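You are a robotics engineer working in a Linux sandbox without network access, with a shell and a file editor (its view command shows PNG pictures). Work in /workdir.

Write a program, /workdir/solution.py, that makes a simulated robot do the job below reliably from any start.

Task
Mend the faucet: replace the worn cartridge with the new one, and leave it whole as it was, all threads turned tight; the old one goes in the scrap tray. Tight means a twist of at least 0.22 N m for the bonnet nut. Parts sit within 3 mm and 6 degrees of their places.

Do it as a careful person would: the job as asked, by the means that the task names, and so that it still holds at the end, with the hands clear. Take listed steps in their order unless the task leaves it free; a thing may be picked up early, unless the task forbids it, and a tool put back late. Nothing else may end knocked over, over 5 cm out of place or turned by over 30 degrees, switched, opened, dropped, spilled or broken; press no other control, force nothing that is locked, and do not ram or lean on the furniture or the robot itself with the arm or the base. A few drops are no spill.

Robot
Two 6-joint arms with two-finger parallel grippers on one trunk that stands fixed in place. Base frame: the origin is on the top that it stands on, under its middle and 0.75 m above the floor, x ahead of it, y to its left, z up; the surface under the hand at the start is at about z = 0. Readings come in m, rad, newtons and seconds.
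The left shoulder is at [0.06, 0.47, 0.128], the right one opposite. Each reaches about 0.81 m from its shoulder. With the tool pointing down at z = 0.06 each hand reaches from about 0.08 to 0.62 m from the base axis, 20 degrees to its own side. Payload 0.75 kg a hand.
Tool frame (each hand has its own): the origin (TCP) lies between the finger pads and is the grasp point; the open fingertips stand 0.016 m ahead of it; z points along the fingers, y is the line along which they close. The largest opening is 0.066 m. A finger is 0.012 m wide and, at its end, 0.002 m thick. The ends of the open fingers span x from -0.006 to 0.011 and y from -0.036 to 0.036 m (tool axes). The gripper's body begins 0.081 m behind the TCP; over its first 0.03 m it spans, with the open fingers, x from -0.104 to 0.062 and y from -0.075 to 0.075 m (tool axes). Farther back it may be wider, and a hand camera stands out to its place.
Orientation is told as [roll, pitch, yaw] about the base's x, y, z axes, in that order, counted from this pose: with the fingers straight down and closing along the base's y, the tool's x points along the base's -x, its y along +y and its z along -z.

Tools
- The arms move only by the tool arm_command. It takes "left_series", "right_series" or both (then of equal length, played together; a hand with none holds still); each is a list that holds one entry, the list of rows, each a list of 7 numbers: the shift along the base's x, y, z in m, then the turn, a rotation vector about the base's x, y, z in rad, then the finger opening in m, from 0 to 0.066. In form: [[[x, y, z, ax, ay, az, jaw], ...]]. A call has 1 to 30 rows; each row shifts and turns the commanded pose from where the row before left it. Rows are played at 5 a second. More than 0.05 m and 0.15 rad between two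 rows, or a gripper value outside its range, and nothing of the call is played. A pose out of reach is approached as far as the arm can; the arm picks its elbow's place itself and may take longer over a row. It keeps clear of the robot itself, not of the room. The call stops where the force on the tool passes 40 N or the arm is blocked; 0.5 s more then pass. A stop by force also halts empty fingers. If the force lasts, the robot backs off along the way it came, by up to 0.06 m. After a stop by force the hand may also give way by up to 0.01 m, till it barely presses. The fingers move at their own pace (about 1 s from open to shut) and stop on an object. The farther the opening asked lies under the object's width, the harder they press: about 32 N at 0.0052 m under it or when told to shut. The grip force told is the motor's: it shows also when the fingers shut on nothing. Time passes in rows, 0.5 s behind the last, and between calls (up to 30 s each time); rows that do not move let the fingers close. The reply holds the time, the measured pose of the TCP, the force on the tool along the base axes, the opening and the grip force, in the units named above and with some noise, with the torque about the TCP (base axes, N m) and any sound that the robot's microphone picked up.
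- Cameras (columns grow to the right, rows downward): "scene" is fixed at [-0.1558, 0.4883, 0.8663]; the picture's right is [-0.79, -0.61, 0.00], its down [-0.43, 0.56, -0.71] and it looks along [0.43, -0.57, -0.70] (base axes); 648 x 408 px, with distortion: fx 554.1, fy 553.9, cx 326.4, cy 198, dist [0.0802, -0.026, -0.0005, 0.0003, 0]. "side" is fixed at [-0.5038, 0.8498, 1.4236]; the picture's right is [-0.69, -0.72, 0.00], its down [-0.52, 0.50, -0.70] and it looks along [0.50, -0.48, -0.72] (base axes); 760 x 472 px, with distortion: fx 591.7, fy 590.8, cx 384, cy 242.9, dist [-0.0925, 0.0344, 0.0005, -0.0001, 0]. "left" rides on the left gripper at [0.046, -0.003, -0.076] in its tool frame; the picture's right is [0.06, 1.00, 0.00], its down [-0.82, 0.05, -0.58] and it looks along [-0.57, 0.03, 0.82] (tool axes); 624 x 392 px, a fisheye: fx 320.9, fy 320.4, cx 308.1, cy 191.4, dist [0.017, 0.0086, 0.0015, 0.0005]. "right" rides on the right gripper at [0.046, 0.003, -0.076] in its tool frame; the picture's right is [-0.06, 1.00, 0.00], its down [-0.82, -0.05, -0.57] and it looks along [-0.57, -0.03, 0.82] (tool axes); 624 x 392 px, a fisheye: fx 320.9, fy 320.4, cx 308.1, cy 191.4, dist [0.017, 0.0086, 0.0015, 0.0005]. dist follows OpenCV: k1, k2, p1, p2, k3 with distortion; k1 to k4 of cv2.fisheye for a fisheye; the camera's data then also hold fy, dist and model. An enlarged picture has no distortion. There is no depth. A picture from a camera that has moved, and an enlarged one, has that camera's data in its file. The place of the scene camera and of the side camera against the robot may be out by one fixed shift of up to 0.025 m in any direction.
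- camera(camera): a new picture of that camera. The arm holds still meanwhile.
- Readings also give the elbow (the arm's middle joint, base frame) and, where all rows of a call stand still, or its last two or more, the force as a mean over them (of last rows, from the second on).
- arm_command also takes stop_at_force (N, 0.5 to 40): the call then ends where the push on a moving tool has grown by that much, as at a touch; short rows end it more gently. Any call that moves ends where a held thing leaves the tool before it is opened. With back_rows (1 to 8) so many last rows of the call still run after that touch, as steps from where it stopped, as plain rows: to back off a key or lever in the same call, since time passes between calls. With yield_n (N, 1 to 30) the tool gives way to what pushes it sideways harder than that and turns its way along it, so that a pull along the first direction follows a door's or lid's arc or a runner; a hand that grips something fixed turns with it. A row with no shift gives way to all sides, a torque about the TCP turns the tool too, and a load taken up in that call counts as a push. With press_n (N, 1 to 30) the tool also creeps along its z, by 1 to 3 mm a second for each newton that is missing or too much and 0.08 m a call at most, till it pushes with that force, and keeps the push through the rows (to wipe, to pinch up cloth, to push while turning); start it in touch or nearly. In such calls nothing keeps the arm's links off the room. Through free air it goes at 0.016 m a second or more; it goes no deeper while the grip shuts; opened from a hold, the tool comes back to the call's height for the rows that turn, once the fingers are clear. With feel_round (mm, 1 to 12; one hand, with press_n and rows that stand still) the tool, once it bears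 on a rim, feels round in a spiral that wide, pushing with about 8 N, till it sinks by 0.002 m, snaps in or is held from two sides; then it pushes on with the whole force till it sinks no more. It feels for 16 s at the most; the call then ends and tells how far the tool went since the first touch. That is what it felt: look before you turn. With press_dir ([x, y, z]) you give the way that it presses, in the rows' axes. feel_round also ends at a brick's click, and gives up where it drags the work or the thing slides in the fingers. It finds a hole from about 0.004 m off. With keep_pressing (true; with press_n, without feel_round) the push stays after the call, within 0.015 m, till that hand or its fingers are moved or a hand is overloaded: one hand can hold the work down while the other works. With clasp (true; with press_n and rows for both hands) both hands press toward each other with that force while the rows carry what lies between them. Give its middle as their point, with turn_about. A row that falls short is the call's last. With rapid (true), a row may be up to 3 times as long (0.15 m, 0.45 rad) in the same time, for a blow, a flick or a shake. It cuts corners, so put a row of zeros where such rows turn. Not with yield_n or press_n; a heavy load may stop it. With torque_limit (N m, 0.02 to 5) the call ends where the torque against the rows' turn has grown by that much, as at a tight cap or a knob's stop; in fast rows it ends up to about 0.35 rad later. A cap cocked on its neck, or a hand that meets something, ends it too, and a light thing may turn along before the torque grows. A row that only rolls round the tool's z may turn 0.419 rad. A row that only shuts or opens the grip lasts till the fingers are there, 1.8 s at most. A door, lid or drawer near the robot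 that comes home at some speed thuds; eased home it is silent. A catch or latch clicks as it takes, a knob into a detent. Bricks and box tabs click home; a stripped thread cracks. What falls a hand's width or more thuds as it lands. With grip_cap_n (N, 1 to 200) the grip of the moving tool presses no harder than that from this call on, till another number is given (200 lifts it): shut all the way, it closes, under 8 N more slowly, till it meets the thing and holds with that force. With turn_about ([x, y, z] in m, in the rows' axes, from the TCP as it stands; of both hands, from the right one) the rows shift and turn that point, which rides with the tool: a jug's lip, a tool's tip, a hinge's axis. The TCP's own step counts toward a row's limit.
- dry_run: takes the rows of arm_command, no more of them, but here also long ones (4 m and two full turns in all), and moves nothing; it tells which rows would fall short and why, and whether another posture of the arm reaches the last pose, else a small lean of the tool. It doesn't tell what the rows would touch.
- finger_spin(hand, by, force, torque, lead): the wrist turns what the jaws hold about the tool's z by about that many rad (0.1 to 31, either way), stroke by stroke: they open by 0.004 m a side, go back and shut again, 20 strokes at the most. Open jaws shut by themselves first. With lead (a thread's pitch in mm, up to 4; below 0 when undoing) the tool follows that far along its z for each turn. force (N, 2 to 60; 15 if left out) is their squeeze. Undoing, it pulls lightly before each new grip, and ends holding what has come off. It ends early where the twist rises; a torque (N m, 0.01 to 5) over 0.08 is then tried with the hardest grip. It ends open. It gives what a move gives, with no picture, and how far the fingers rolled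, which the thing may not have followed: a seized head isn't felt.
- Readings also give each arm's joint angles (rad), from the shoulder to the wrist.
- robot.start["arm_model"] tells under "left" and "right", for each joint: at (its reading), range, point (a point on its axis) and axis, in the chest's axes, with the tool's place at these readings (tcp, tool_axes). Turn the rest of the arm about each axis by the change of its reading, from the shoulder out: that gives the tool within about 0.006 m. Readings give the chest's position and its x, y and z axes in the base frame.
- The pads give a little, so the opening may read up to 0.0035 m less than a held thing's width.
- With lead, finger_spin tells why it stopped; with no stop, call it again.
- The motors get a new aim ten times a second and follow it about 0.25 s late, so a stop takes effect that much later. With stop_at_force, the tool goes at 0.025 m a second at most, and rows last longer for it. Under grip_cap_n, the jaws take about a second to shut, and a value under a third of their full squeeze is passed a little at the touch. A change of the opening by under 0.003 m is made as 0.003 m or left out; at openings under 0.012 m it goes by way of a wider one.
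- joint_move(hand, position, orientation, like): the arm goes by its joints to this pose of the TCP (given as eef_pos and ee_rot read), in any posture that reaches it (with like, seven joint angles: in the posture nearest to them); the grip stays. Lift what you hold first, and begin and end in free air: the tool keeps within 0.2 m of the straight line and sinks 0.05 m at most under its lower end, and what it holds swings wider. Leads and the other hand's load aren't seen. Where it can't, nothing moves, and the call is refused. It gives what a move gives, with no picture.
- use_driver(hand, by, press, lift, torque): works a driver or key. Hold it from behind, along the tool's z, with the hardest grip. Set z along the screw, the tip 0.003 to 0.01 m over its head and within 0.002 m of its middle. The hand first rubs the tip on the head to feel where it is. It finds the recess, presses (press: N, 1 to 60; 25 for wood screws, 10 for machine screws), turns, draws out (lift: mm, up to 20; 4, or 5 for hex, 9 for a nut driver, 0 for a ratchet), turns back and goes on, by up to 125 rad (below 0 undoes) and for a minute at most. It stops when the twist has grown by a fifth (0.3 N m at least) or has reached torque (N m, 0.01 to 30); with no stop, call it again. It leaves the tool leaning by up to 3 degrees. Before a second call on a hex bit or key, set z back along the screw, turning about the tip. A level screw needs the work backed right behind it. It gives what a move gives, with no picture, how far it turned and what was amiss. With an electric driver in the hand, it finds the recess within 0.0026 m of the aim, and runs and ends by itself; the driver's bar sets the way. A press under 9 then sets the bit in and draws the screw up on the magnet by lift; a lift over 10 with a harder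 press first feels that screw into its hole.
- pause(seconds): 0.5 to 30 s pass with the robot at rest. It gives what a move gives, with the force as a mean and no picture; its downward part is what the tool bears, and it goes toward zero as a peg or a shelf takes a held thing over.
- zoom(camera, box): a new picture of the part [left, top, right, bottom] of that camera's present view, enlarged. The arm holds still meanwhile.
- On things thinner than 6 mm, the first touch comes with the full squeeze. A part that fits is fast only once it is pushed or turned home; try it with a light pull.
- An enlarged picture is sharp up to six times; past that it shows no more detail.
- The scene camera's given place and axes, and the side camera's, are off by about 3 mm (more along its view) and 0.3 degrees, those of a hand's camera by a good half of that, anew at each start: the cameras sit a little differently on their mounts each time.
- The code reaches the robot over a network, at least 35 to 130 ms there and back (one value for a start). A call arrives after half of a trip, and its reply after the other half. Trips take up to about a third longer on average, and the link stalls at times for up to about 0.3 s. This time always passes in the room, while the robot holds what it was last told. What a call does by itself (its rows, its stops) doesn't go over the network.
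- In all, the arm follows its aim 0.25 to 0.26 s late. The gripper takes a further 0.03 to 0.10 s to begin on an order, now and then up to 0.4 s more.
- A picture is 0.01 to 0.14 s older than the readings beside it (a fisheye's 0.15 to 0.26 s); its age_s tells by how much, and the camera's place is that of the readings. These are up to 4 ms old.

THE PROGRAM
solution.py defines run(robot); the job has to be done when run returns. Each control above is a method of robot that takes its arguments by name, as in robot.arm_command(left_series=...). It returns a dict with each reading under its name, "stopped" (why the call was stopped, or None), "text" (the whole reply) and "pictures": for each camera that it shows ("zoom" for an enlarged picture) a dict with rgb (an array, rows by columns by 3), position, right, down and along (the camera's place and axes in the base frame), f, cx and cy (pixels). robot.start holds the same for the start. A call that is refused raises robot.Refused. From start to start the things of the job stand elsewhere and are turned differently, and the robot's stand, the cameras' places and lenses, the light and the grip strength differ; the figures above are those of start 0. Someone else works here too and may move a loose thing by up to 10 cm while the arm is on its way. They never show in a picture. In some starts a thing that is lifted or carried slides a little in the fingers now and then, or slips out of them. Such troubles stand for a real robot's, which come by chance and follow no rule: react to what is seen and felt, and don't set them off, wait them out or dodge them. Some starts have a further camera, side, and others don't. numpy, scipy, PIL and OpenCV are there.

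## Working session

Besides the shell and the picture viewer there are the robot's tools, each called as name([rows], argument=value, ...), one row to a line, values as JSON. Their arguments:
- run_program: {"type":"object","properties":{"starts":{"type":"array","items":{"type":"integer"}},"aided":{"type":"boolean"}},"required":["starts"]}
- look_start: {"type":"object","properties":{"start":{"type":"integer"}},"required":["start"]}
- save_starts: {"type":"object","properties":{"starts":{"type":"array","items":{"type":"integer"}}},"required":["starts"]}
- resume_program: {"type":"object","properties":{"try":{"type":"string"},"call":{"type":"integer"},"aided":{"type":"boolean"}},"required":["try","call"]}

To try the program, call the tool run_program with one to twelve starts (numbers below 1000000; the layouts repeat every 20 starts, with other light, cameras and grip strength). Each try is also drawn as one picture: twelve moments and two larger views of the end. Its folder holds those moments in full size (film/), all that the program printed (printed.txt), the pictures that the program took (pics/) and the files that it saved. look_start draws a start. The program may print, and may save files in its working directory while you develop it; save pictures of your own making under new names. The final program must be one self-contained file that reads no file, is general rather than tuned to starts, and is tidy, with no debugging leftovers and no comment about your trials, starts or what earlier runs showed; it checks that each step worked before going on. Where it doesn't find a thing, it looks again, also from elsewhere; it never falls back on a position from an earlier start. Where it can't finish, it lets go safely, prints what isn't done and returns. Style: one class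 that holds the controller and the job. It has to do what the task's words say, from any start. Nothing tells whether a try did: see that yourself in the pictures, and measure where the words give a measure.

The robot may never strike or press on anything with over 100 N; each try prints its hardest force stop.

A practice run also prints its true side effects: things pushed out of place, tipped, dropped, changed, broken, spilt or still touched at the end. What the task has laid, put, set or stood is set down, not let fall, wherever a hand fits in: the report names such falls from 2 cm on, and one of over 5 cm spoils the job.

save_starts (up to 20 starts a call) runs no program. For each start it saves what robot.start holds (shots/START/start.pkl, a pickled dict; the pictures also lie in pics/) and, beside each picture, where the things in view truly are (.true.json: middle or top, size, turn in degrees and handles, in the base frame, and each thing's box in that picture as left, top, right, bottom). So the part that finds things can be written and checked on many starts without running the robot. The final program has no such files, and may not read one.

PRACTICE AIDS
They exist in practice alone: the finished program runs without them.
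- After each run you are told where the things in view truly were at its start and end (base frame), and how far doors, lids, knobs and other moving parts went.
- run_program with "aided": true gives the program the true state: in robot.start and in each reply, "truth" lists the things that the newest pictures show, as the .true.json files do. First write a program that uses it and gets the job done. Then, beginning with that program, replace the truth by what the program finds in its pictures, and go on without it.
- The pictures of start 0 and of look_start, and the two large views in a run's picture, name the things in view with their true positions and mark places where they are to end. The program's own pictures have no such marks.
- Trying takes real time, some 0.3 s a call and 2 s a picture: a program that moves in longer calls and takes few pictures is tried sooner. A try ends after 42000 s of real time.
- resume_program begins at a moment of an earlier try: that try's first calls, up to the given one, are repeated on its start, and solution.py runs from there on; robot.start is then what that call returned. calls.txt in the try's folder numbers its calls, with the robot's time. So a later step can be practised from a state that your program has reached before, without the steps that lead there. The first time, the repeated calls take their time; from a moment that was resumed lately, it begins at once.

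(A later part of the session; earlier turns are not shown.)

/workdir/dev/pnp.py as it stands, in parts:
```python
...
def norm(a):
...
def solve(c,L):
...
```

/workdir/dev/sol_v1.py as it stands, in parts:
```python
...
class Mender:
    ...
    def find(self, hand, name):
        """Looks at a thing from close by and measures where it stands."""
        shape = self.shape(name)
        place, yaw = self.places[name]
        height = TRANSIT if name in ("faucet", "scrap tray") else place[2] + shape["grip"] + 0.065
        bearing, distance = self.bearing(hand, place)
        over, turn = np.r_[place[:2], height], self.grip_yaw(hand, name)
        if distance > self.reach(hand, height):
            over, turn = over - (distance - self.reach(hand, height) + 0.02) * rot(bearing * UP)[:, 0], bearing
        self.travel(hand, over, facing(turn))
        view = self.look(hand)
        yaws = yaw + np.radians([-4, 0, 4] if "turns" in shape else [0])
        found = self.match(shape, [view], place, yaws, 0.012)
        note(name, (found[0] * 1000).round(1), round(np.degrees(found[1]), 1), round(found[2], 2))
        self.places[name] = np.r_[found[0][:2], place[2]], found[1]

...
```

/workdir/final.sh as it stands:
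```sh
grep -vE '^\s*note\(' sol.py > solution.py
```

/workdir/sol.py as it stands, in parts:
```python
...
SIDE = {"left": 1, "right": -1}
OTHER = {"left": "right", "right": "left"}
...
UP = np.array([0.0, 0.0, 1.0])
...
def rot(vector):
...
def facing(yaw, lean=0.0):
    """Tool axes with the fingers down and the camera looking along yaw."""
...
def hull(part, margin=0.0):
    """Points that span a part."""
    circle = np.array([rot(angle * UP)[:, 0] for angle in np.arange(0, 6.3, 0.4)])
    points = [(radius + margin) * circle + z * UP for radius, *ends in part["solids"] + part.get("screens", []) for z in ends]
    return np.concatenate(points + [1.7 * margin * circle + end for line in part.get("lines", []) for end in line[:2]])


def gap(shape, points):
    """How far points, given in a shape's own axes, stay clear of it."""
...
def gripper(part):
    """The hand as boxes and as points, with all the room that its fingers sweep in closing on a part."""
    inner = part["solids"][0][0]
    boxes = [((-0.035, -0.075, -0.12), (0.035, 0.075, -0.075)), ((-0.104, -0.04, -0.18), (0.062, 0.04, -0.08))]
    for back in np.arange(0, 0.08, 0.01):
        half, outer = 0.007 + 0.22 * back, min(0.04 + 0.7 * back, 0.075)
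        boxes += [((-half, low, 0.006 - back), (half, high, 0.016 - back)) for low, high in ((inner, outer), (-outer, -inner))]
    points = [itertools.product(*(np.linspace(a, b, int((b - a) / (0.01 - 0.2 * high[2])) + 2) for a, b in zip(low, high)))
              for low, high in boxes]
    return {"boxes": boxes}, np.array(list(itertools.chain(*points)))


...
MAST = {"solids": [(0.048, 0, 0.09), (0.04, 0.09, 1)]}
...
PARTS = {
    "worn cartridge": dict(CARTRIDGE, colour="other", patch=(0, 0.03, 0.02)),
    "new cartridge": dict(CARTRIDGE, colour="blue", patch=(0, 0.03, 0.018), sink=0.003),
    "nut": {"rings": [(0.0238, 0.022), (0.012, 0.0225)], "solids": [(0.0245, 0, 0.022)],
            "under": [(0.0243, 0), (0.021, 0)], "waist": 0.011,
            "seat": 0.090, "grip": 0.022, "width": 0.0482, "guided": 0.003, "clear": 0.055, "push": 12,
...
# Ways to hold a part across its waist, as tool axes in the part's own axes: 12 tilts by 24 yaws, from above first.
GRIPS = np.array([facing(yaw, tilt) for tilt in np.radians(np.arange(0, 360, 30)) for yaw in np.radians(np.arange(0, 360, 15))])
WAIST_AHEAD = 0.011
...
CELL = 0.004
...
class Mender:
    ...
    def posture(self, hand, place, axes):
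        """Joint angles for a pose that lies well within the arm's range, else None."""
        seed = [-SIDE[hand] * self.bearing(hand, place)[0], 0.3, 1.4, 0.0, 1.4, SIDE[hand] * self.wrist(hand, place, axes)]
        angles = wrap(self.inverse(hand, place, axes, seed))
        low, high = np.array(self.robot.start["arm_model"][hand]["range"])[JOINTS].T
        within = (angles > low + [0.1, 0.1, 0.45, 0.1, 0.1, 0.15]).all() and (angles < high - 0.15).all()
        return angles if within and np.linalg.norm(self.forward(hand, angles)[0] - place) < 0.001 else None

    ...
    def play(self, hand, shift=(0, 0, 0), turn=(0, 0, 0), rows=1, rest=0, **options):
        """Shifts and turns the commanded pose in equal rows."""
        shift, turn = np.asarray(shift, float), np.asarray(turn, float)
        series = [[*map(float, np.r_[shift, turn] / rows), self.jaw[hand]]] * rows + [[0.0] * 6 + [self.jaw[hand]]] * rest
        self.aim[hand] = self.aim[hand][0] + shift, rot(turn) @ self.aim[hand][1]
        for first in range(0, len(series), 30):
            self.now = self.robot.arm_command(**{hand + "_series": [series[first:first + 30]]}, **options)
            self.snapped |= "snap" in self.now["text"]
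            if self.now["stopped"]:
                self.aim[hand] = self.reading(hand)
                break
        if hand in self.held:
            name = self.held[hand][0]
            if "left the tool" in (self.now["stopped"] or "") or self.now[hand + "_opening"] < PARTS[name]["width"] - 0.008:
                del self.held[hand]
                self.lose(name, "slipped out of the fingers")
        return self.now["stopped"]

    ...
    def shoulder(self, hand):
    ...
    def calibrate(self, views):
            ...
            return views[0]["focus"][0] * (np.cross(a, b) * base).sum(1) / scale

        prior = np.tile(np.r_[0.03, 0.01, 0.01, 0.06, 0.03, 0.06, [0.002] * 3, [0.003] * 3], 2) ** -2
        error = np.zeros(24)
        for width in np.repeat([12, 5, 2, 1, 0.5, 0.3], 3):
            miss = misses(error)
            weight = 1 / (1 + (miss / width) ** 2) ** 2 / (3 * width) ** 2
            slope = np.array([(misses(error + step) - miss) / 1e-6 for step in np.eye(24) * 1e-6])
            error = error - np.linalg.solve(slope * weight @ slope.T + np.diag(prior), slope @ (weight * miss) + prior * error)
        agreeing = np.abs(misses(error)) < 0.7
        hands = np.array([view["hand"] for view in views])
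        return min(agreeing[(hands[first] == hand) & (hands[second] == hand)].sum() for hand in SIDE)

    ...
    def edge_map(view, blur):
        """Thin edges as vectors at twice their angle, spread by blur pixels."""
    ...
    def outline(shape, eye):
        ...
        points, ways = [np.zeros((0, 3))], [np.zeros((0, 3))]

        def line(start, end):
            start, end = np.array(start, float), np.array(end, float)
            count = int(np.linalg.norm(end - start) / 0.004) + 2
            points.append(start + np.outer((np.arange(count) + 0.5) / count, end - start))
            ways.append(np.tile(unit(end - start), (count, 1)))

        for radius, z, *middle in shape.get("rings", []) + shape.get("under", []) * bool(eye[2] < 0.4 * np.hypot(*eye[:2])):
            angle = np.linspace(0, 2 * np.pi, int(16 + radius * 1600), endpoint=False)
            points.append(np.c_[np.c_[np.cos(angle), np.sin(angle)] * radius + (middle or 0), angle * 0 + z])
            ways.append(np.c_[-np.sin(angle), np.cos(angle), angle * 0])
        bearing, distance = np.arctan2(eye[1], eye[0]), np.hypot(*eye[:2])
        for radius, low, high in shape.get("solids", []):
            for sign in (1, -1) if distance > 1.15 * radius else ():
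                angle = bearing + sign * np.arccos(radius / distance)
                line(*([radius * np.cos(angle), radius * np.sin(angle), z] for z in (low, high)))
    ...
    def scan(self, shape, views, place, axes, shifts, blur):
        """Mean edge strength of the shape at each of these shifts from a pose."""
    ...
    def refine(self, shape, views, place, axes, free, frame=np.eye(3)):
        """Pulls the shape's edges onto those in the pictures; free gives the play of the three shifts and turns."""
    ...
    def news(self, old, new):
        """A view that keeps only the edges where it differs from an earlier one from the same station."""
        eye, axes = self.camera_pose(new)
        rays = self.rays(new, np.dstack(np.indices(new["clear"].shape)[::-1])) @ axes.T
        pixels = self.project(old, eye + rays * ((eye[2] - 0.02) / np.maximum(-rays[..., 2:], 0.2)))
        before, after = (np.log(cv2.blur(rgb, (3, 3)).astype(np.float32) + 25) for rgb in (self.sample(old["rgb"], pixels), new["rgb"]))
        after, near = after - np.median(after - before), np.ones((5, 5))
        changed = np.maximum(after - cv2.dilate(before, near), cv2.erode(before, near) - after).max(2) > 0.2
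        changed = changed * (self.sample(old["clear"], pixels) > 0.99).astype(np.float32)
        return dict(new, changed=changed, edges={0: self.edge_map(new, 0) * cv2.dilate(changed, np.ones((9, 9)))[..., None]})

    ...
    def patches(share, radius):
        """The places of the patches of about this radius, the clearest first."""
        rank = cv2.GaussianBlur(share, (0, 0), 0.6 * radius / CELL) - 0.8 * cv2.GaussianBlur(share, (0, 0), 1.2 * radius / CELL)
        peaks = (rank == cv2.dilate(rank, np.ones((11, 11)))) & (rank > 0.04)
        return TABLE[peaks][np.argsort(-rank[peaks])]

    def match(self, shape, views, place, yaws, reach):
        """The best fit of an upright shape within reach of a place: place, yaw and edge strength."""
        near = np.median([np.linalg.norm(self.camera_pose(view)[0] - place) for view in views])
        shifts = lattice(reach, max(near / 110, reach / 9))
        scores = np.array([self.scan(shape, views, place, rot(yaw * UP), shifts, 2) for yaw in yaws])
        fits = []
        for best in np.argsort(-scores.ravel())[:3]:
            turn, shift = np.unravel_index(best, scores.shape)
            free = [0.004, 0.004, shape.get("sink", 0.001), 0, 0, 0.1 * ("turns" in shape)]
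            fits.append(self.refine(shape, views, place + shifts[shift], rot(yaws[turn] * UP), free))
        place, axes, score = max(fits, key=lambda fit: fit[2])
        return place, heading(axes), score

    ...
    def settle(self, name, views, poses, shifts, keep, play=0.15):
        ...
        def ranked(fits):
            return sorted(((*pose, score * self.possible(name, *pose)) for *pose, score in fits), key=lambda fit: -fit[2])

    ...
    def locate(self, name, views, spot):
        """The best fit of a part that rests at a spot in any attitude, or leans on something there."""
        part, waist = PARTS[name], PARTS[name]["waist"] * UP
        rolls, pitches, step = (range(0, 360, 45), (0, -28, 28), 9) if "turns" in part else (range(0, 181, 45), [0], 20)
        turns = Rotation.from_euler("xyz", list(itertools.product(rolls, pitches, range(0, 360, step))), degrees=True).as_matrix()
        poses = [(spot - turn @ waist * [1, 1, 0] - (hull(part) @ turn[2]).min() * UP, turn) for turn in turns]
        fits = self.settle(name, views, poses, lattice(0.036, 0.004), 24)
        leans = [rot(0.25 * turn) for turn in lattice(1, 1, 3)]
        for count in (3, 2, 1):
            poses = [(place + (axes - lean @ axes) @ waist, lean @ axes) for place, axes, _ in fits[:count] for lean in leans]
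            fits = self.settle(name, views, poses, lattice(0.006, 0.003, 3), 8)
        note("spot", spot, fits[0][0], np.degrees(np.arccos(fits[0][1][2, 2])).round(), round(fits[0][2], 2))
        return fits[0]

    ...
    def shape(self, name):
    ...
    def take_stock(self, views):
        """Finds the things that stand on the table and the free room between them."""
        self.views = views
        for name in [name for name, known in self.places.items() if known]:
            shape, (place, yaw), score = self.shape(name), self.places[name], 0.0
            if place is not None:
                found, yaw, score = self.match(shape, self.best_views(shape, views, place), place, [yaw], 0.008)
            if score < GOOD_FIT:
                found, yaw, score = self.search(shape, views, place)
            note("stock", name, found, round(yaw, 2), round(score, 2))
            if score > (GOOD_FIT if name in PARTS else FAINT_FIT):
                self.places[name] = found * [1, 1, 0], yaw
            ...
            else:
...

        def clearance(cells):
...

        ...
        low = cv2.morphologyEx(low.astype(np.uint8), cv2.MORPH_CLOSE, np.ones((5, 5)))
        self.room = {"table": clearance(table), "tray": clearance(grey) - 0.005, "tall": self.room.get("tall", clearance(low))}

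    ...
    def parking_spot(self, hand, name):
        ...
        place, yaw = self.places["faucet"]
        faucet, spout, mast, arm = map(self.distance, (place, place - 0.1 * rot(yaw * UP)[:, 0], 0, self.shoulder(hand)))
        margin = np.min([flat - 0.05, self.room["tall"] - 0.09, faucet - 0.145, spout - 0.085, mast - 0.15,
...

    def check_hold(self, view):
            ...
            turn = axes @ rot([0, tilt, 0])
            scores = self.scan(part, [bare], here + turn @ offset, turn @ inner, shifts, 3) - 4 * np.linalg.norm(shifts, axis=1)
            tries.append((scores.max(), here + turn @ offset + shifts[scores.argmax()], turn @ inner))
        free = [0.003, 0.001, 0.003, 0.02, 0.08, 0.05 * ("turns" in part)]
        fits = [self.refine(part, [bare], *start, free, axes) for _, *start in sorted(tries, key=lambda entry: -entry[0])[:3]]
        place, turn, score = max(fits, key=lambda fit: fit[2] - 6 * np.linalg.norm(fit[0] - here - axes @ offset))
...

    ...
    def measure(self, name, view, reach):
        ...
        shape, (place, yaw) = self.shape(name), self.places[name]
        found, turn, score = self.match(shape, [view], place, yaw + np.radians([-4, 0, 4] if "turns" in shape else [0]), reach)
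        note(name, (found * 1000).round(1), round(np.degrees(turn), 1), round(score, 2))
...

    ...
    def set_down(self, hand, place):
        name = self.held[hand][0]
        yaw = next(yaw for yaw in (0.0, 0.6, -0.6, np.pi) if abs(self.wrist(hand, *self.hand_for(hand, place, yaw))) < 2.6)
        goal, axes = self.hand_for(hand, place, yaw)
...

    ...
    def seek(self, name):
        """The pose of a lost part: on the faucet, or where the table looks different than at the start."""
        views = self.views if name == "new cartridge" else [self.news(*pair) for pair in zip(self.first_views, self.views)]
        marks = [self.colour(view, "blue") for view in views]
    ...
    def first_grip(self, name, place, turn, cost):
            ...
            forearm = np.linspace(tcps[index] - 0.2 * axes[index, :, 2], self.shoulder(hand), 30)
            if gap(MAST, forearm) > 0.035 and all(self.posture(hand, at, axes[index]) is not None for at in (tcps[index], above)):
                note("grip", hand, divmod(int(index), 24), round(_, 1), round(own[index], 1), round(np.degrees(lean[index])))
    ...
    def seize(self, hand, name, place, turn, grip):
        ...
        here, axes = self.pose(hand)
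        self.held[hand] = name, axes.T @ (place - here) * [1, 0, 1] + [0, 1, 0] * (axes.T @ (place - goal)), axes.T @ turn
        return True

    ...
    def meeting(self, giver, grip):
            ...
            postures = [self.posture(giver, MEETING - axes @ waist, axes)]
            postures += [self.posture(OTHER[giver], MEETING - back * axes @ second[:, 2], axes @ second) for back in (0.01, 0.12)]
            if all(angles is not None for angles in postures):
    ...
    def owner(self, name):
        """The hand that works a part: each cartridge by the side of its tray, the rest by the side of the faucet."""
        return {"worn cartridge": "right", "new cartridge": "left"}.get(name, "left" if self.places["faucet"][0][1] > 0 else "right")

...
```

```bash
cd /workdir && python - <<'E'
import ast
s0=s=open('sol.py').read()
def br(old, at, indent):
    """break the line containing `old` before `at`"""
    global s
    lines=s.split('\n')
    idx=[i for i,l in enumerate(lines) if old in l]
    assert len(idx)==1,(old,idx)
    l=lines[idx[0]]
    k=l.rindex(at)
    lines[idx[0]:idx[0]+1]=[l[:k].rstrip(), ' '*indent+l[k:]]
    s='\n'.join(lines)
def rep(old,new):
    global s
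    assert s.count(old)==1,old
    s=s.replace(old,new)
br('points = [(radius + margin) * circle','for radius, *ends',14)
br('boxes += [((-half, low, 0.006 - back)','for low, high in ((inner',18)
rep('''    points = [itertools.product(*(np.linspace(a, b, int((b - a) / (0.01 - 0.2 * high[2])) + 2) for a, b in zip(low, high)))
              for low, high in boxes]''','''    points = [itertools.product(*(np.linspace(a, b, int((b - a) / (0.01 - 0.2 * high[2])) + 2)
                                  for a, b in zip(low, high))) for low, high in boxes]''')
br('GRIPS = np.array([facing(yaw, tilt)','for yaw in',18)
br('seed = [-SIDE[hand] * self.bearing','SIDE[hand] * self.wrist',16)
rep('''        series = [[*map(float, np.r_[shift, turn] / rows), self.jaw[hand]]] * rows + [[0.0] * 6 + [self.jaw[hand]]] * rest''',
'''        series = [[*map(float, np.r_[shift, turn] / rows), self.jaw[hand]]] * rows
        series += [[0.0] * 6 + [self.jaw[hand]]] * rest''')
rep('''            if "left the tool" in (self.now["stopped"] or "") or self.now[hand + "_opening"] < PARTS[name]["width"] - 0.008:''',
'''            empty = self.now[hand + "_opening"] < PARTS[name]["width"] - 0.008
            if empty or "left the tool" in (self.now["stopped"] or ""):''')
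br('error = error - np.linalg.solve(slope','slope @ (weight * miss)',44)
rep('''        for radius, z, *middle in shape.get("rings", []) + shape.get("under", []) * bool(eye[2] < 0.4 * np.hypot(*eye[:2])):''',
'''        from_below = bool(eye[2] < 0.4 * np.hypot(*eye[:2]))
        for radius, z, *middle in shape.get("rings", []) + shape.get("under", []) * from_below:''')
br('before, after = (np.log(cv2.blur','for rgb in',25)
rep('''        return dict(new, changed=changed, edges={0: self.edge_map(new, 0) * cv2.dilate(changed, np.ones((9, 9)))[..., None]})''',
'''        edges = self.edge_map(new, 0) * cv2.dilate(changed, np.ones((9, 9)))[..., None]
        return dict(new, changed=changed, edges={0: edges})''')
rep('''        rank = cv2.GaussianBlur(share, (0, 0), 0.6 * radius / CELL) - 0.8 * cv2.GaussianBlur(share, (0, 0), 1.2 * radius / CELL)''',
'''        middle, surround = (cv2.GaussianBlur(share, (0, 0), width * radius / CELL) for width in (0.6, 1.2))
        rank = middle - 0.8 * surround''')
br('return sorted(((*pose, score * self.possible','key=lambda',26)
rep('''        turns = Rotation.from_euler("xyz", list(itertools.product(rolls, pitches, range(0, 360, step))), degrees=True).as_matrix()''',
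'''        angles = list(itertools.product(rolls, pitches, range(0, 360, step)))
        turns = Rotation.from_euler("xyz", angles, degrees=True).as_matrix()''')
br('poses = [(place + (axes - lean @ axes)','for place, axes, _',21)
br('self.room = {"table": clearance(table)','"tall": self.room',21)
rep('''        faucet, spout, mast, arm = map(self.distance, (place, place - 0.1 * rot(yaw * UP)[:, 0], 0, self.shoulder(hand)))''',
'''        outlet = place - 0.1 * rot(yaw * UP)[:, 0]
        faucet, spout, mast, arm = map(self.distance, (place, outlet, 0, self.shoulder(hand)))''')
rep('''            scores = self.scan(part, [bare], here + turn @ offset, turn @ inner, shifts, 3) - 4 * np.linalg.norm(shifts, axis=1)''',
'''            scores = self.scan(part, [bare], here + turn @ offset, turn @ inner, shifts, 3)
            scores -= 4 * np.linalg.norm(shifts, axis=1)''')
br('fits = [self.refine(part, [bare], *start','for _, *start',16)
rep('''        found, turn, score = self.match(shape, [view], place, yaw + np.radians([-4, 0, 4] if "turns" in shape else [0]), reach)''',
'''        yaws = yaw + np.radians([-4, 0, 4] if "turns" in shape else [0])
        found, turn, score = self.match(shape, [view], place, yaws, reach)''')
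br('yaw = next(yaw for yaw in (0.0, 0.6','if abs(self.wrist',19)
rep('''        views = self.views if name == "new cartridge" else [self.news(*pair) for pair in zip(self.first_views, self.views)]''',
'''        views = self.views if name == "new cartridge" else list(map(self.news, self.first_views, self.views))''')
rep('''            if gap(MAST, forearm) > 0.035 and all(self.posture(hand, at, axes[index]) is not None for at in (tcps[index], above)):''',
'''            postures = (self.posture(hand, at, axes[index]) for at in (tcps[index], above))
            if gap(MAST, forearm) > 0.035 and all(angles is not None for angles in postures):''')
rep('''        self.held[hand] = name, axes.T @ (place - here) * [1, 0, 1] + [0, 1, 0] * (axes.T @ (place - goal)), axes.T @ turn
''','''        offset = axes.T @ (place - here) * [1, 0, 1] + [0, 1, 0] * (axes.T @ (place - goal))
        self.held[hand] = name, offset, axes.T @ turn
''')
br('postures += [self.posture(OTHER[giver]','for back in',25)
rep('''        return {"worn cartridge": "right", "new cartridge": "left"}.get(name, "left" if self.places["faucet"][0][1] > 0 else "right")''',
'''        nearer = "left" if self.places["faucet"][0][1] > 0 else "right"
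        return {"worn cartridge": "right", "new cartridge": "left"}.get(name, nearer)''')
ast.parse(s)
open('sol.py','w').write(s)
E
bash final.sh; python -c "import solution"; awk 'length>120{print FNR": "length}' solution.py; diff dev/sol_v4.py sol.py | grep '^>' ; wc -l solution.py; cp sol.py dev/sol_v5.py; md5sum solution.py
```

```text
>     points = [(radius + margin) * circle + z * UP
>               for radius, *ends in part["solids"] + part.get("screens", []) for z in ends]
>         boxes += [((-half, low, 0.006 - back), (half, high, 0.016 - back))
>                   for low, high in ((inner, outer), (-outer, -inner))]
>     points = [itertools.product(*(np.linspace(a, b, int((b - a) / (0.01 - 0.2 * high[2])) + 2)
>                                   for a, b in zip(low, high))) for low, high in boxes]
> GRIPS = np.array([facing(yaw, tilt) for tilt in np.radians(np.arange(0, 360, 30))
>                   for yaw in np.radians(np.arange(0, 360, 15))])
>         seed = [-SIDE[hand] * self.bearing(hand, place)[0], 0.3, 1.4, 0.0, 1.4,
>                 SIDE[hand] * self.wrist(hand, place, axes)]
>         series = [[*map(float, np.r_[shift, turn] / rows), self.jaw[hand]]] * rows
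>         series += [[0.0] * 6 + [self.jaw[hand]]] * rest
>             empty = self.now[hand + "_opening"] < PARTS[name]["width"] - 0.008
>             if empty or "left the tool" in (self.now["stopped"] or ""):
>             error = error - np.linalg.solve(slope * weight @ slope.T + np.diag(prior),
>                                             slope @ (weight * miss) + prior * error)
>         from_below = bool(eye[2] < 0.4 * np.hypot(*eye[:2]))
>         for radius, z, *middle in shape.get("rings", []) + shape.get("under", []) * from_below:
>         before, after = (np.log(cv2.blur(rgb, (3, 3)).astype(np.float32) + 25)
>                          for rgb in (self.sample(old["rgb"], pixels), new["rgb"]))
>         edges = self.edge_map(new, 0) * cv2.dilate(changed, np.ones((9, 9)))[..., None]
>         return dict(new, changed=changed, edges={0: edges})
>         middle, surround = (cv2.GaussianBlur(share, (0, 0), width * radius / CELL) for width in (0.6, 1.2))
>         rank = middle - 0.8 * surround
>             return sorted(((*pose, score * self.possible(name, *pose)) for *pose, score in fits),
>                           key=lambda fit: -fit[2])
>         angles = list(itertools.product(rolls, pitches, range(0, 360, step)))
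>         turns = Rotation.from_euler("xyz", angles, degrees=True).as_matrix()
>             poses = [(place + (axes - lean @ axes) @ waist, lean @ axes)
>                      for place, axes, _ in fits[:count] for lean in leans]
>         self.room = {"table": clearance(table), "tray": clearance(grey) - 0.005,
>                      "tall": self.room.get("tall", clearance(low))}
>         outlet = place - 0.1 * rot(yaw * UP)[:, 0]
>         faucet, spout, mast, arm = map(self.distance, (place, outlet, 0, self.shoulder(hand)))
>             scores = self.scan(part, [bare], here + turn @ offset, turn @ inner, shifts, 3)
>             scores -= 4 * np.linalg.norm(shifts, axis=1)
>         fits = [self.refine(part, [bare], *start, free, axes)
>                 for _, *start in sorted(tries, key=lambda entry: -entry[0])[:3]]
>         yaws = yaw + np.radians([-4, 0, 4] if "turns" in shape else [0])
>         found, turn, score = self.match(shape, [view], place, yaws, reach)
>         yaw = next(yaw for yaw in (0.0, 0.6, -0.6, np.pi)
>                    if abs(self.wrist(hand, *self.hand_for(hand, place, yaw))) < 2.6)
>         views = self.views if name == "new cartridge" else list(map(self.news, self.first_views, self.views))
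>             postures = (self.posture(hand, at, axes[index]) for at in (tcps[index], above))
>             if gap(MAST, forearm) > 0.035 and all(angles is not None for angles in postures):
>         offset = axes.T @ (place - here) * [1, 0, 1] + [0, 1, 0] * (axes.T @ (place - goal))
>         self.held[hand] = name, offset, axes.T @ turn
>             postures += [self.posture(OTHER[giver], MEETING - back * axes @ second[:, 2], axes @ second)
>                          for back in (0.01, 0.12)]
>         nearer = "left" if self.places["faucet"][0][1] > 0 else "right"
>         return {"worn cartridge": "right", "new cartridge": "left"}.get(name, nearer)
1343 solution.py
d7901073b94d3c711f63d9c429faffd1  solution.py
```

run_program(starts=[100,101,102,103,104,105,106,107,108,109], aided=false)

```text
start 100: the program ran to its end; ended at 2139 s after 1078 calls; force stops 0; side effects: none; picture: runs/030_start100/film.png
truly, at the start (base frame, m): spare faucet middle [0.339, -0.077, 0.05], turned -90.0 degrees; new cartridge middle [0.307, 0.145, 0.042], turned 156.0 degrees; trim dome middle [0.368, -0.077, 0.105], turned -90.0 degrees; mixer lever middle [0.342, -0.077, 0.144], turned -90.0 degrees; scrap tray top [0.368, -0.296, 0.004], turned -90.0 degrees; scrap tray middle [0.368, -0.296, 0.013], turned -90.0 degrees; parts tray middle [0.351, 0.206, 0.005], turned -94.0 degrees; faucet leaflet middle [0.566, -0.048, 0.133], turned -87.0 degrees
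truly, at the end (base frame, m): spare faucet middle [0.341, -0.082, 0.05], turned -92.0 degrees; new cartridge middle [0.37, -0.083, 0.104], turned -157.0 degrees; trim dome middle [0.37, -0.083, 0.105], turned -92.0 degrees; mixer lever middle [0.111, -0.034, 0.015], turned 2.0 degrees; worn cartridge middle [0.37, -0.298, 0.042], turned -119.0 degrees; scrap tray top [0.368, -0.296, 0.004], turned -90.0 degrees; orange t-shirt middle [0.436, 0.453, 0.036], its own corners (two of the hem, then the upper outer ends) [[0.44, 0.374, 0.005], [0.432, 0.446, 0.005], [0.534, 0.502, 0.005], [0.359, 0.398, 0.005]], the middle of its top edge [0.459, 0.537, 0.009], 21% lying open; washing tub middle [0.445, 0.45, 0.035], turned -90.0 degrees; scrap tray middle [0.368, -0.296, 0.013], turned -90.0 degrees; parts tray middle [0.351, 0.206, 0.005], turned -94.0 degrees
Trouble: the new cartridge slipped out of the fingers.
The nut is tight at 0.39 N m.
Trouble: the lever is not where it stood.
Trouble: the lever slipped out of the fingers.
Trouble: the lever could not be gripped.
Trouble: the lever could not be gripped.
Trouble: the lever could not be gripped.
Trouble: the lever could not be gripped.
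Trouble: the lever could not be gripped.
Not done: fit the lever

start 101: the program ran to its end; ended at 885 s after 599 calls; force stops 0; side effects: none; picture: runs/030_start101/film.png
truly, at the start (base frame, m): spare faucet middle [0.177, -0.023, 0.05], turned -62.0 degrees; new cartridge middle [0.225, 0.183, 0.042], turned 123.0 degrees; trim dome middle [0.204, -0.009, 0.105], turned -62.0 degrees; mixer lever middle [0.18, -0.021, 0.144], turned -62.0 degrees; scrap tray top [0.26, -0.23, 0.004], turned -78.0 degrees; faucet leaflet middle [0.463, 0.023, 0.133], turned -92.0 degrees; scrap tray middle [0.26, -0.23, 0.013], turned -78.0 degrees; parts tray middle [0.26, 0.245, 0.005], turned -90.0 degrees
truly, at the end (base frame, m): spare faucet middle [0.179, -0.028, 0.05], turned -65.0 degrees; new cartridge middle [0.206, -0.016, 0.104], turned 111.0 degrees; trim dome middle [0.206, -0.016, 0.105], turned -55.0 degrees; bonnet nut middle [0.206, -0.016, 0.102], turned -155.0 degrees; mixer lever middle [0.182, -0.027, 0.144], turned -66.0 degrees; worn cartridge middle [0.256, -0.231, 0.042], turned -71.0 degrees; scrap tray top [0.26, -0.23, 0.004], turned -78.0 degrees; orange t-shirt middle [0.336, 0.503, 0.036], its own corners (two of the hem, then the upper outer ends) [[0.34, 0.424, 0.005], [0.332, 0.496, 0.005], [0.434, 0.552, 0.005], [0.259, 0.448, 0.005]], the middle of its top edge [0.359, 0.587, 0.009], 21% lying open; washing tub middle [0.345, 0.5, 0.035], turned -90.0 degrees; parts tray middle [0.26, 0.245, 0.005], turned -90.0 degrees; scrap tray middle [0.26, -0.23, 0.013], turned -78.0 degrees
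The nut is tight at 0.43 N m.

start 102: the simulator could not run this start; take another

start 103: the program ran to its end; ended at 902 s after 602 calls; force stops 0; side effects: none; picture: runs/030_start103/film.png
truly, at the start (base frame, m): spare faucet middle [0.201, 0.035, 0.05], turned -49.0 degrees; new cartridge middle [0.293, 0.276, 0.042], turned -157.0 degrees; trim dome middle [0.223, 0.054, 0.105], turned -49.0 degrees; mixer lever middle [0.203, 0.037, 0.144], turned -49.0 degrees; scrap tray top [0.324, -0.178, 0.004], turned -79.0 degrees; scrap tray middle [0.324, -0.178, 0.013], turned -79.0 degrees; parts tray middle [0.269, 0.289, 0.005], turned -79.0 degrees; faucet leaflet middle [0.533, 0.071, 0.133], turned -91.0 degrees
truly, at the end (base frame, m): spare faucet middle [0.202, 0.041, 0.05], turned -46.0 degrees; new cartridge middle [0.223, 0.062, 0.104], turned 176.0 degrees; trim dome middle [0.222, 0.062, 0.105], turned -45.0 degrees; mixer lever middle [0.204, 0.043, 0.144], turned -45.0 degrees; worn cartridge middle [0.322, -0.177, 0.042], turned -74.0 degrees; scrap tray top [0.324, -0.178, 0.004], turned -79.0 degrees; orange t-shirt middle [0.386, 0.553, 0.036], its own corners (two of the hem, then the upper outer ends) [[0.39, 0.474, 0.005], [0.382, 0.546, 0.005], [0.484, 0.602, 0.005], [0.309, 0.498, 0.005]], the middle of its top edge [0.409, 0.637, 0.009], 21% lying open; washing tub middle [0.395, 0.55, 0.035], turned -90.0 degrees; parts tray middle [0.269, 0.289, 0.005], turned -79.0 degrees; scrap tray middle [0.324, -0.178, 0.013], turned -79.0 degrees
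The nut is tight at 0.36 N m.

start 104: the simulator could not run this start; take another

start 105: the program ran to its end; ended at 1082 s after 711 calls; force stops 0; side effects: none; picture: runs/030_start105/film.png
truly, at the start (base frame, m): spare faucet middle [0.273, -0.017, 0.05], turned -53.0 degrees; new cartridge middle [0.401, 0.205, 0.042], turned -4.0 degrees; trim dome middle [0.296, 0.001, 0.105], turned -53.0 degrees; mixer lever middle [0.275, -0.015, 0.144], turned -53.0 degrees; scrap tray top [0.365, -0.267, 0.004], turned -79.0 degrees; scrap tray middle [0.365, -0.267, 0.013], turned -79.0 degrees; parts tray middle [0.341, 0.242, 0.005], turned -90.0 degrees; faucet leaflet middle [0.573, -0.025, 0.133], turned -88.0 degrees
truly, at the end (base frame, m): spare faucet middle [0.27, -0.02, 0.05], turned -53.0 degrees; new cartridge middle [0.294, -0.002, 0.104], turned -32.0 degrees; trim dome middle [0.294, -0.002, 0.105], turned -58.0 degrees; mixer lever middle [0.272, -0.018, 0.144], turned -55.0 degrees; worn cartridge middle [0.369, -0.271, 0.042], turned -88.0 degrees; scrap tray top [0.365, -0.267, 0.004], turned -79.0 degrees; orange t-shirt middle [0.436, 0.503, 0.036], its own corners (two of the hem, then the upper outer ends) [[0.44, 0.424, 0.005], [0.432, 0.496, 0.005], [0.534, 0.552, 0.005], [0.359, 0.448, 0.005]], the middle of its top edge [0.459, 0.587, 0.009], 21% lying open; washing tub middle [0.445, 0.5, 0.035], turned -90.0 degrees; scrap tray middle [0.365, -0.267, 0.013], turned -79.0 degrees; parts tray middle [0.341, 0.242, 0.005], turned -90.0 degrees
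Trouble: the fingers did not close on the nut.
Trouble: the nut is not where it stood.
The nut is tight at 0.36 N m.

start 106: the program ran to its end; ended at 915 s after 622 calls; force stops 0; side effects: none; picture: runs/030_start106/film.png
truly, at the start (base frame, m): spare faucet middle [0.296, -0.104, 0.05], turned -114.0 degrees; new cartridge middle [0.348, 0.1, 0.042], turned 136.0 degrees; trim dome middle [0.323, -0.116, 0.105], turned -114.0 degrees; mixer lever middle [0.299, -0.105, 0.144], turned -114.0 degrees; scrap tray top [0.371, -0.347, 0.004], turned -85.0 degrees; parts tray middle [0.345, 0.153, 0.005], turned -89.0 degrees; scrap tray middle [0.371, -0.347, 0.013], turned -85.0 degrees; faucet leaflet middle [0.579, -0.104, 0.133], turned -85.0 degrees
truly, at the end (base frame, m): spare faucet middle [0.298, -0.111, 0.05], turned -118.0 degrees; new cartridge middle [0.324, -0.124, 0.104], turned 122.0 degrees; trim dome middle [0.324, -0.125, 0.105], turned -115.0 degrees; bonnet nut middle [0.324, -0.124, 0.102], turned 142.0 degrees; mixer lever middle [0.3, -0.114, 0.144], turned -114.0 degrees; worn cartridge middle [0.371, -0.347, 0.042], turned -145.0 degrees; scrap tray top [0.371, -0.347, 0.004], turned -85.0 degrees; orange t-shirt middle [0.436, 0.403, 0.036], its own corners (two of the hem, then the upper outer ends) [[0.44, 0.324, 0.005], [0.432, 0.396, 0.005], [0.534, 0.452, 0.005], [0.359, 0.348, 0.005]], the middle of its top edge [0.459, 0.487, 0.009], 21% lying open; scrap tray middle [0.371, -0.347, 0.013], turned -85.0 degrees; washing tub middle [0.445, 0.4, 0.035], turned -90.0 degrees; parts tray middle [0.345, 0.153, 0.005], turned -89.0 degrees
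The nut is tight at 0.39 N m.

start 107: the program ran to its end; ended at 1070 s after 746 calls; force stops 0; side effects: none; picture: runs/030_start107/film.png
truly, at the start (base frame, m): spare faucet middle [0.179, -0.044, 0.05], turned -91.0 degrees; new cartridge middle [0.236, 0.129, 0.042], turned 146.0 degrees; trim dome middle [0.208, -0.045, 0.105], turned -91.0 degrees; mixer lever middle [0.182, -0.044, 0.144], turned -91.0 degrees; scrap tray top [0.238, -0.299, 0.004], turned -101.0 degrees; faucet leaflet middle [0.464, -0.013, 0.133], turned -92.0 degrees; scrap tray middle [0.238, -0.299, 0.013], turned -101.0 degrees; parts tray middle [0.26, 0.195, 0.005], turned -90.0 degrees
truly, at the end (base frame, m): spare faucet middle [0.182, -0.05, 0.05], turned -94.0 degrees; new cartridge middle [0.212, -0.052, 0.104], turned 137.0 degrees; trim dome middle [0.212, -0.052, 0.105], turned -94.0 degrees; mixer lever middle [0.185, -0.05, 0.144], turned -95.0 degrees; worn cartridge middle [0.238, -0.297, 0.042], turned -125.0 degrees; scrap tray top [0.238, -0.299, 0.004], turned -101.0 degrees; orange t-shirt middle [0.336, 0.453, 0.036], its own corners (two of the hem, then the upper outer ends) [[0.34, 0.374, 0.005], [0.332, 0.446, 0.005], [0.434, 0.502, 0.005], [0.259, 0.398, 0.005]], the middle of its top edge [0.359, 0.537, 0.009], 21% lying open; washing tub middle [0.345, 0.45, 0.035], turned -90.0 degrees; scrap tray middle [0.238, -0.299, 0.013], turned -101.0 degrees; parts tray middle [0.26, 0.195, 0.005], turned -90.0 degrees
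The nut is tight at 0.42 N m.
Trouble: the fingers did not close on the lever.
Trouble: the lever is not where it stood.

start 108: the program ran to its end; ended at 907 s after 604 calls; force stops 0; side effects: none; picture: runs/030_start108/film.png
truly, at the start (base frame, m): spare faucet middle [0.187, -0.073, 0.05], turned -103.0 degrees; new cartridge middle [0.231, 0.124, 0.042], turned 163.0 degrees; trim dome middle [0.216, -0.079, 0.105], turned -103.0 degrees; mixer lever middle [0.19, -0.073, 0.144], turned -103.0 degrees; scrap tray top [0.226, -0.293, 0.004], turned -85.0 degrees; faucet leaflet middle [0.474, -0.059, 0.133], turned -93.0 degrees; parts tray middle [0.249, 0.201, 0.005], turned -96.0 degrees; scrap tray middle [0.226, -0.293, 0.013], turned -85.0 degrees
truly, at the end (base frame, m): spare faucet middle [0.191, -0.08, 0.05], turned -108.0 degrees; new cartridge middle [0.22, -0.089, 0.104], turned 144.0 degrees; trim dome middle [0.22, -0.089, 0.105], turned -102.0 degrees; bonnet nut middle [0.22, -0.089, 0.102], turned 167.0 degrees; mixer lever middle [0.194, -0.081, 0.144], turned -108.0 degrees; worn cartridge middle [0.226, -0.295, 0.042], turned -123.0 degrees; scrap tray top [0.226, -0.293, 0.004], turned -85.0 degrees; orange t-shirt middle [0.336, 0.453, 0.036], its own corners (two of the hem, then the upper outer ends) [[0.34, 0.374, 0.005], [0.332, 0.446, 0.005], [0.434, 0.502, 0.005], [0.259, 0.398, 0.005]], the middle of its top edge [0.359, 0.537, 0.009], 21% lying open; washing tub middle [0.345, 0.45, 0.035], turned -90.0 degrees; scrap tray middle [0.226, -0.293, 0.013], turned -85.0 degrees; parts tray middle [0.249, 0.201, 0.005], turned -96.0 degrees
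The nut is tight at 0.43 N m.

start 109: the program ran to its end; ended at 918 s after 624 calls; force stops 0; side effects: none; picture: runs/030_start109/film.png
truly, at the start (base frame, m): spare faucet middle [0.345, -0.103, 0.05], turned -116.0 degrees; new cartridge middle [0.381, 0.093, 0.042], turned 47.0 degrees; trim dome middle [0.371, -0.116, 0.105], turned -116.0 degrees; mixer lever middle [0.348, -0.104, 0.144], turned -116.0 degrees; scrap tray top [0.329, -0.339, 0.004], turned -96.0 degrees; orange t-shirt middle [0.436, 0.403, 0.036], its own corners (two of the hem, then the upper outer ends) [[0.44, 0.324, 0.005], [0.432, 0.396, 0.005], [0.534, 0.452, 0.005], [0.359, 0.348, 0.005]], the middle of its top edge [0.459, 0.487, 0.009], 21% lying open; washing tub middle [0.445, 0.4, 0.035], turned -90.0 degrees; scrap tray middle [0.329, -0.339, 0.013], turned -96.0 degrees; faucet leaflet middle [0.579, -0.084, 0.133], turned -89.0 degrees; parts tray middle [0.362, 0.152, 0.005], turned -89.0 degrees
truly, at the end (base frame, m): spare faucet middle [0.348, -0.114, 0.05], turned -122.0 degrees; new cartridge middle [0.373, -0.129, 0.104], turned 34.0 degrees; trim dome middle [0.373, -0.13, 0.105], turned -117.0 degrees; mixer lever middle [0.351, -0.116, 0.144], turned -122.0 degrees; worn cartridge middle [0.328, -0.338, 0.042], turned -143.0 degrees; scrap tray top [0.329, -0.339, 0.004], turned -96.0 degrees; orange t-shirt middle [0.436, 0.403, 0.036], its own corners (two of the hem, then the upper outer ends) [[0.44, 0.324, 0.005], [0.432, 0.396, 0.005], [0.534, 0.452, 0.005], [0.359, 0.348, 0.005]], the middle of its top edge [0.459, 0.487, 0.009], 21% lying open; scrap tray middle [0.329, -0.339, 0.013], turned -96.0 degrees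; washing tub middle [0.445, 0.4, 0.035], turned -90.0 degrees; parts tray middle [0.362, 0.152, 0.005], turned -89.0 degrees
The nut is tight at 0.44 N m.
```

View /workdir/runs/030_start100/film.png

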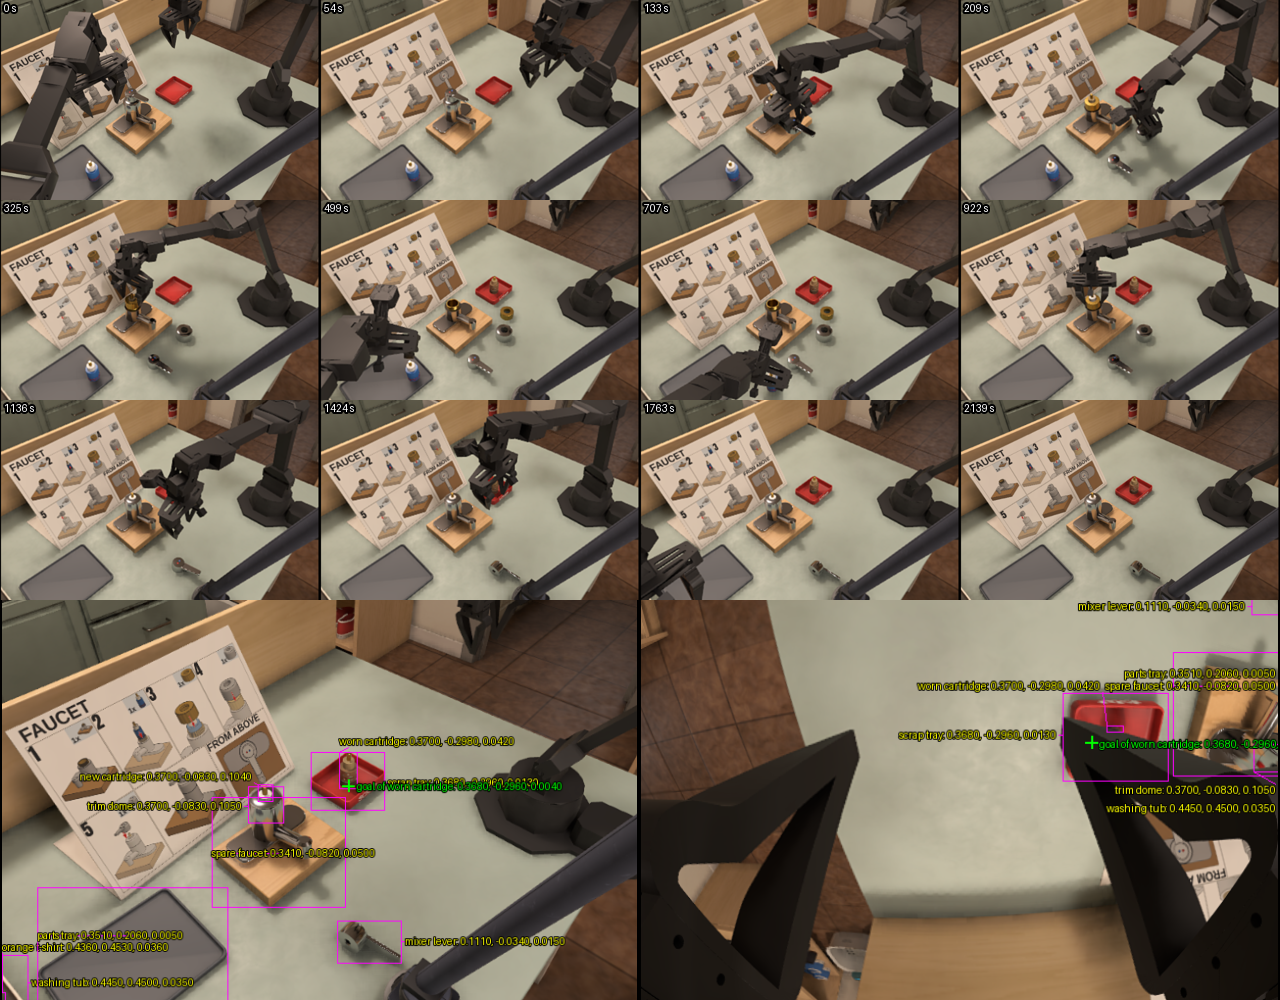

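```bash
cd /workdir && ls runs/030_start100 runs/030_start100/film; ls runs/030_start100/pics | wc -l; cat mk.sh; wc -l runs/030_start100/calls.txt; head -5 runs/030_start100/calls.txt; ls dev; cat dev/rec.sh
```

```text
runs/030_start100:
calls.txt
film
film.png
pics
printed.txt
solution.py

runs/030_start100/film:
00_0s.png
01_54s.png
02_133s.png
03_209s.png
04_325s.png
05_499s.png
06_707s.png
07_922s.png
08_1136s.png
09_1424s.png
10_1763s.png
11_2139s.png
472
# usage: bash mk.sh [extra.py] [replay tuple]
cat sol.py ${1:-/dev/null} dev/hook.py > solution.py; echo "REPLAY=${2:-None}" >> solution.py
1078 runs/030_start100/calls.txt
1 3.6 s arm_command
2 6.0 s arm_command
3 8.4 s arm_command
4 8.5 s camera
5 10.7 s arm_command
c1.py
c2.py
c3.py
c4.py
c5.py
c6.py
c7.py
c8.py
cache
cache.py
calib.py
d1.py
d2.py
d3.py
d4.py
d5.py
d6.py
d7.py
d8.py
e1.py
e10.py
e11.py
e2.py
e3.py
e4.py
e5.py
e6.py
e7.py
e8.py
e9.py
fitk.py
fr.py
fr2.py
fr3.py
holds.py
hook.py
kin.py
leaf.py
lib0.py
lib1.py
notes.sh
off.py
plot.py
pnp.py
press.py
pulls.py
rec.sh
replay.py
sc.py
sol_v1.py
sol_v2.py
sol_v3.py
sol_v4.py
sol_v5.py
t1.py
t10.py
t11.py
t12.py
t13.py
t14.py
t15.py
t16.py
t17.py
t18.py
t19.py
t2.py
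t20.py
t3.py
t4.py
t5.py
t6.py
t7.py
t8.py
t9.py
tmpl.png
yaws.py
# summary of recoveries in a run
for r in "$@"; do echo == $r; grep -E '#|cam' /workdir/runs/$r/out.txt | python3 -c "
import sys,re
L=[l.rstrip() for l in sys.stdin]; on=False; name=''; last=''; spots=[]
for l in L:
    if 'TROUBLE' in l:
        on=True; m=re.search(r'the (lever|dome|nut|worn|new)',l); name=m.group(1) if m else name
    if ' cam ' in l:
        t=[x for x in l.split('|') if x.startswith(name+' ')]
        if t: last=l.split()[0]+' '+t[0]
        continue
    if '# spot' in l: spots.append((float(l.split()[-1]),l.split('] ',1)[1])); continue
    if spots: spots.sort(reverse=True); print('  best',spots[0][1],'next',[s[0] for s in spots[1:3]],'TRUE',last); spots=[]
    if on and not re.search('# (stock|park|faucet|miss|scrap)',l) or 'Error' in l or 'DROP' in l: print(l[4:150], last if re.search('along|hold',l) else '')
    if '# set' in l: on=False
"; done
```

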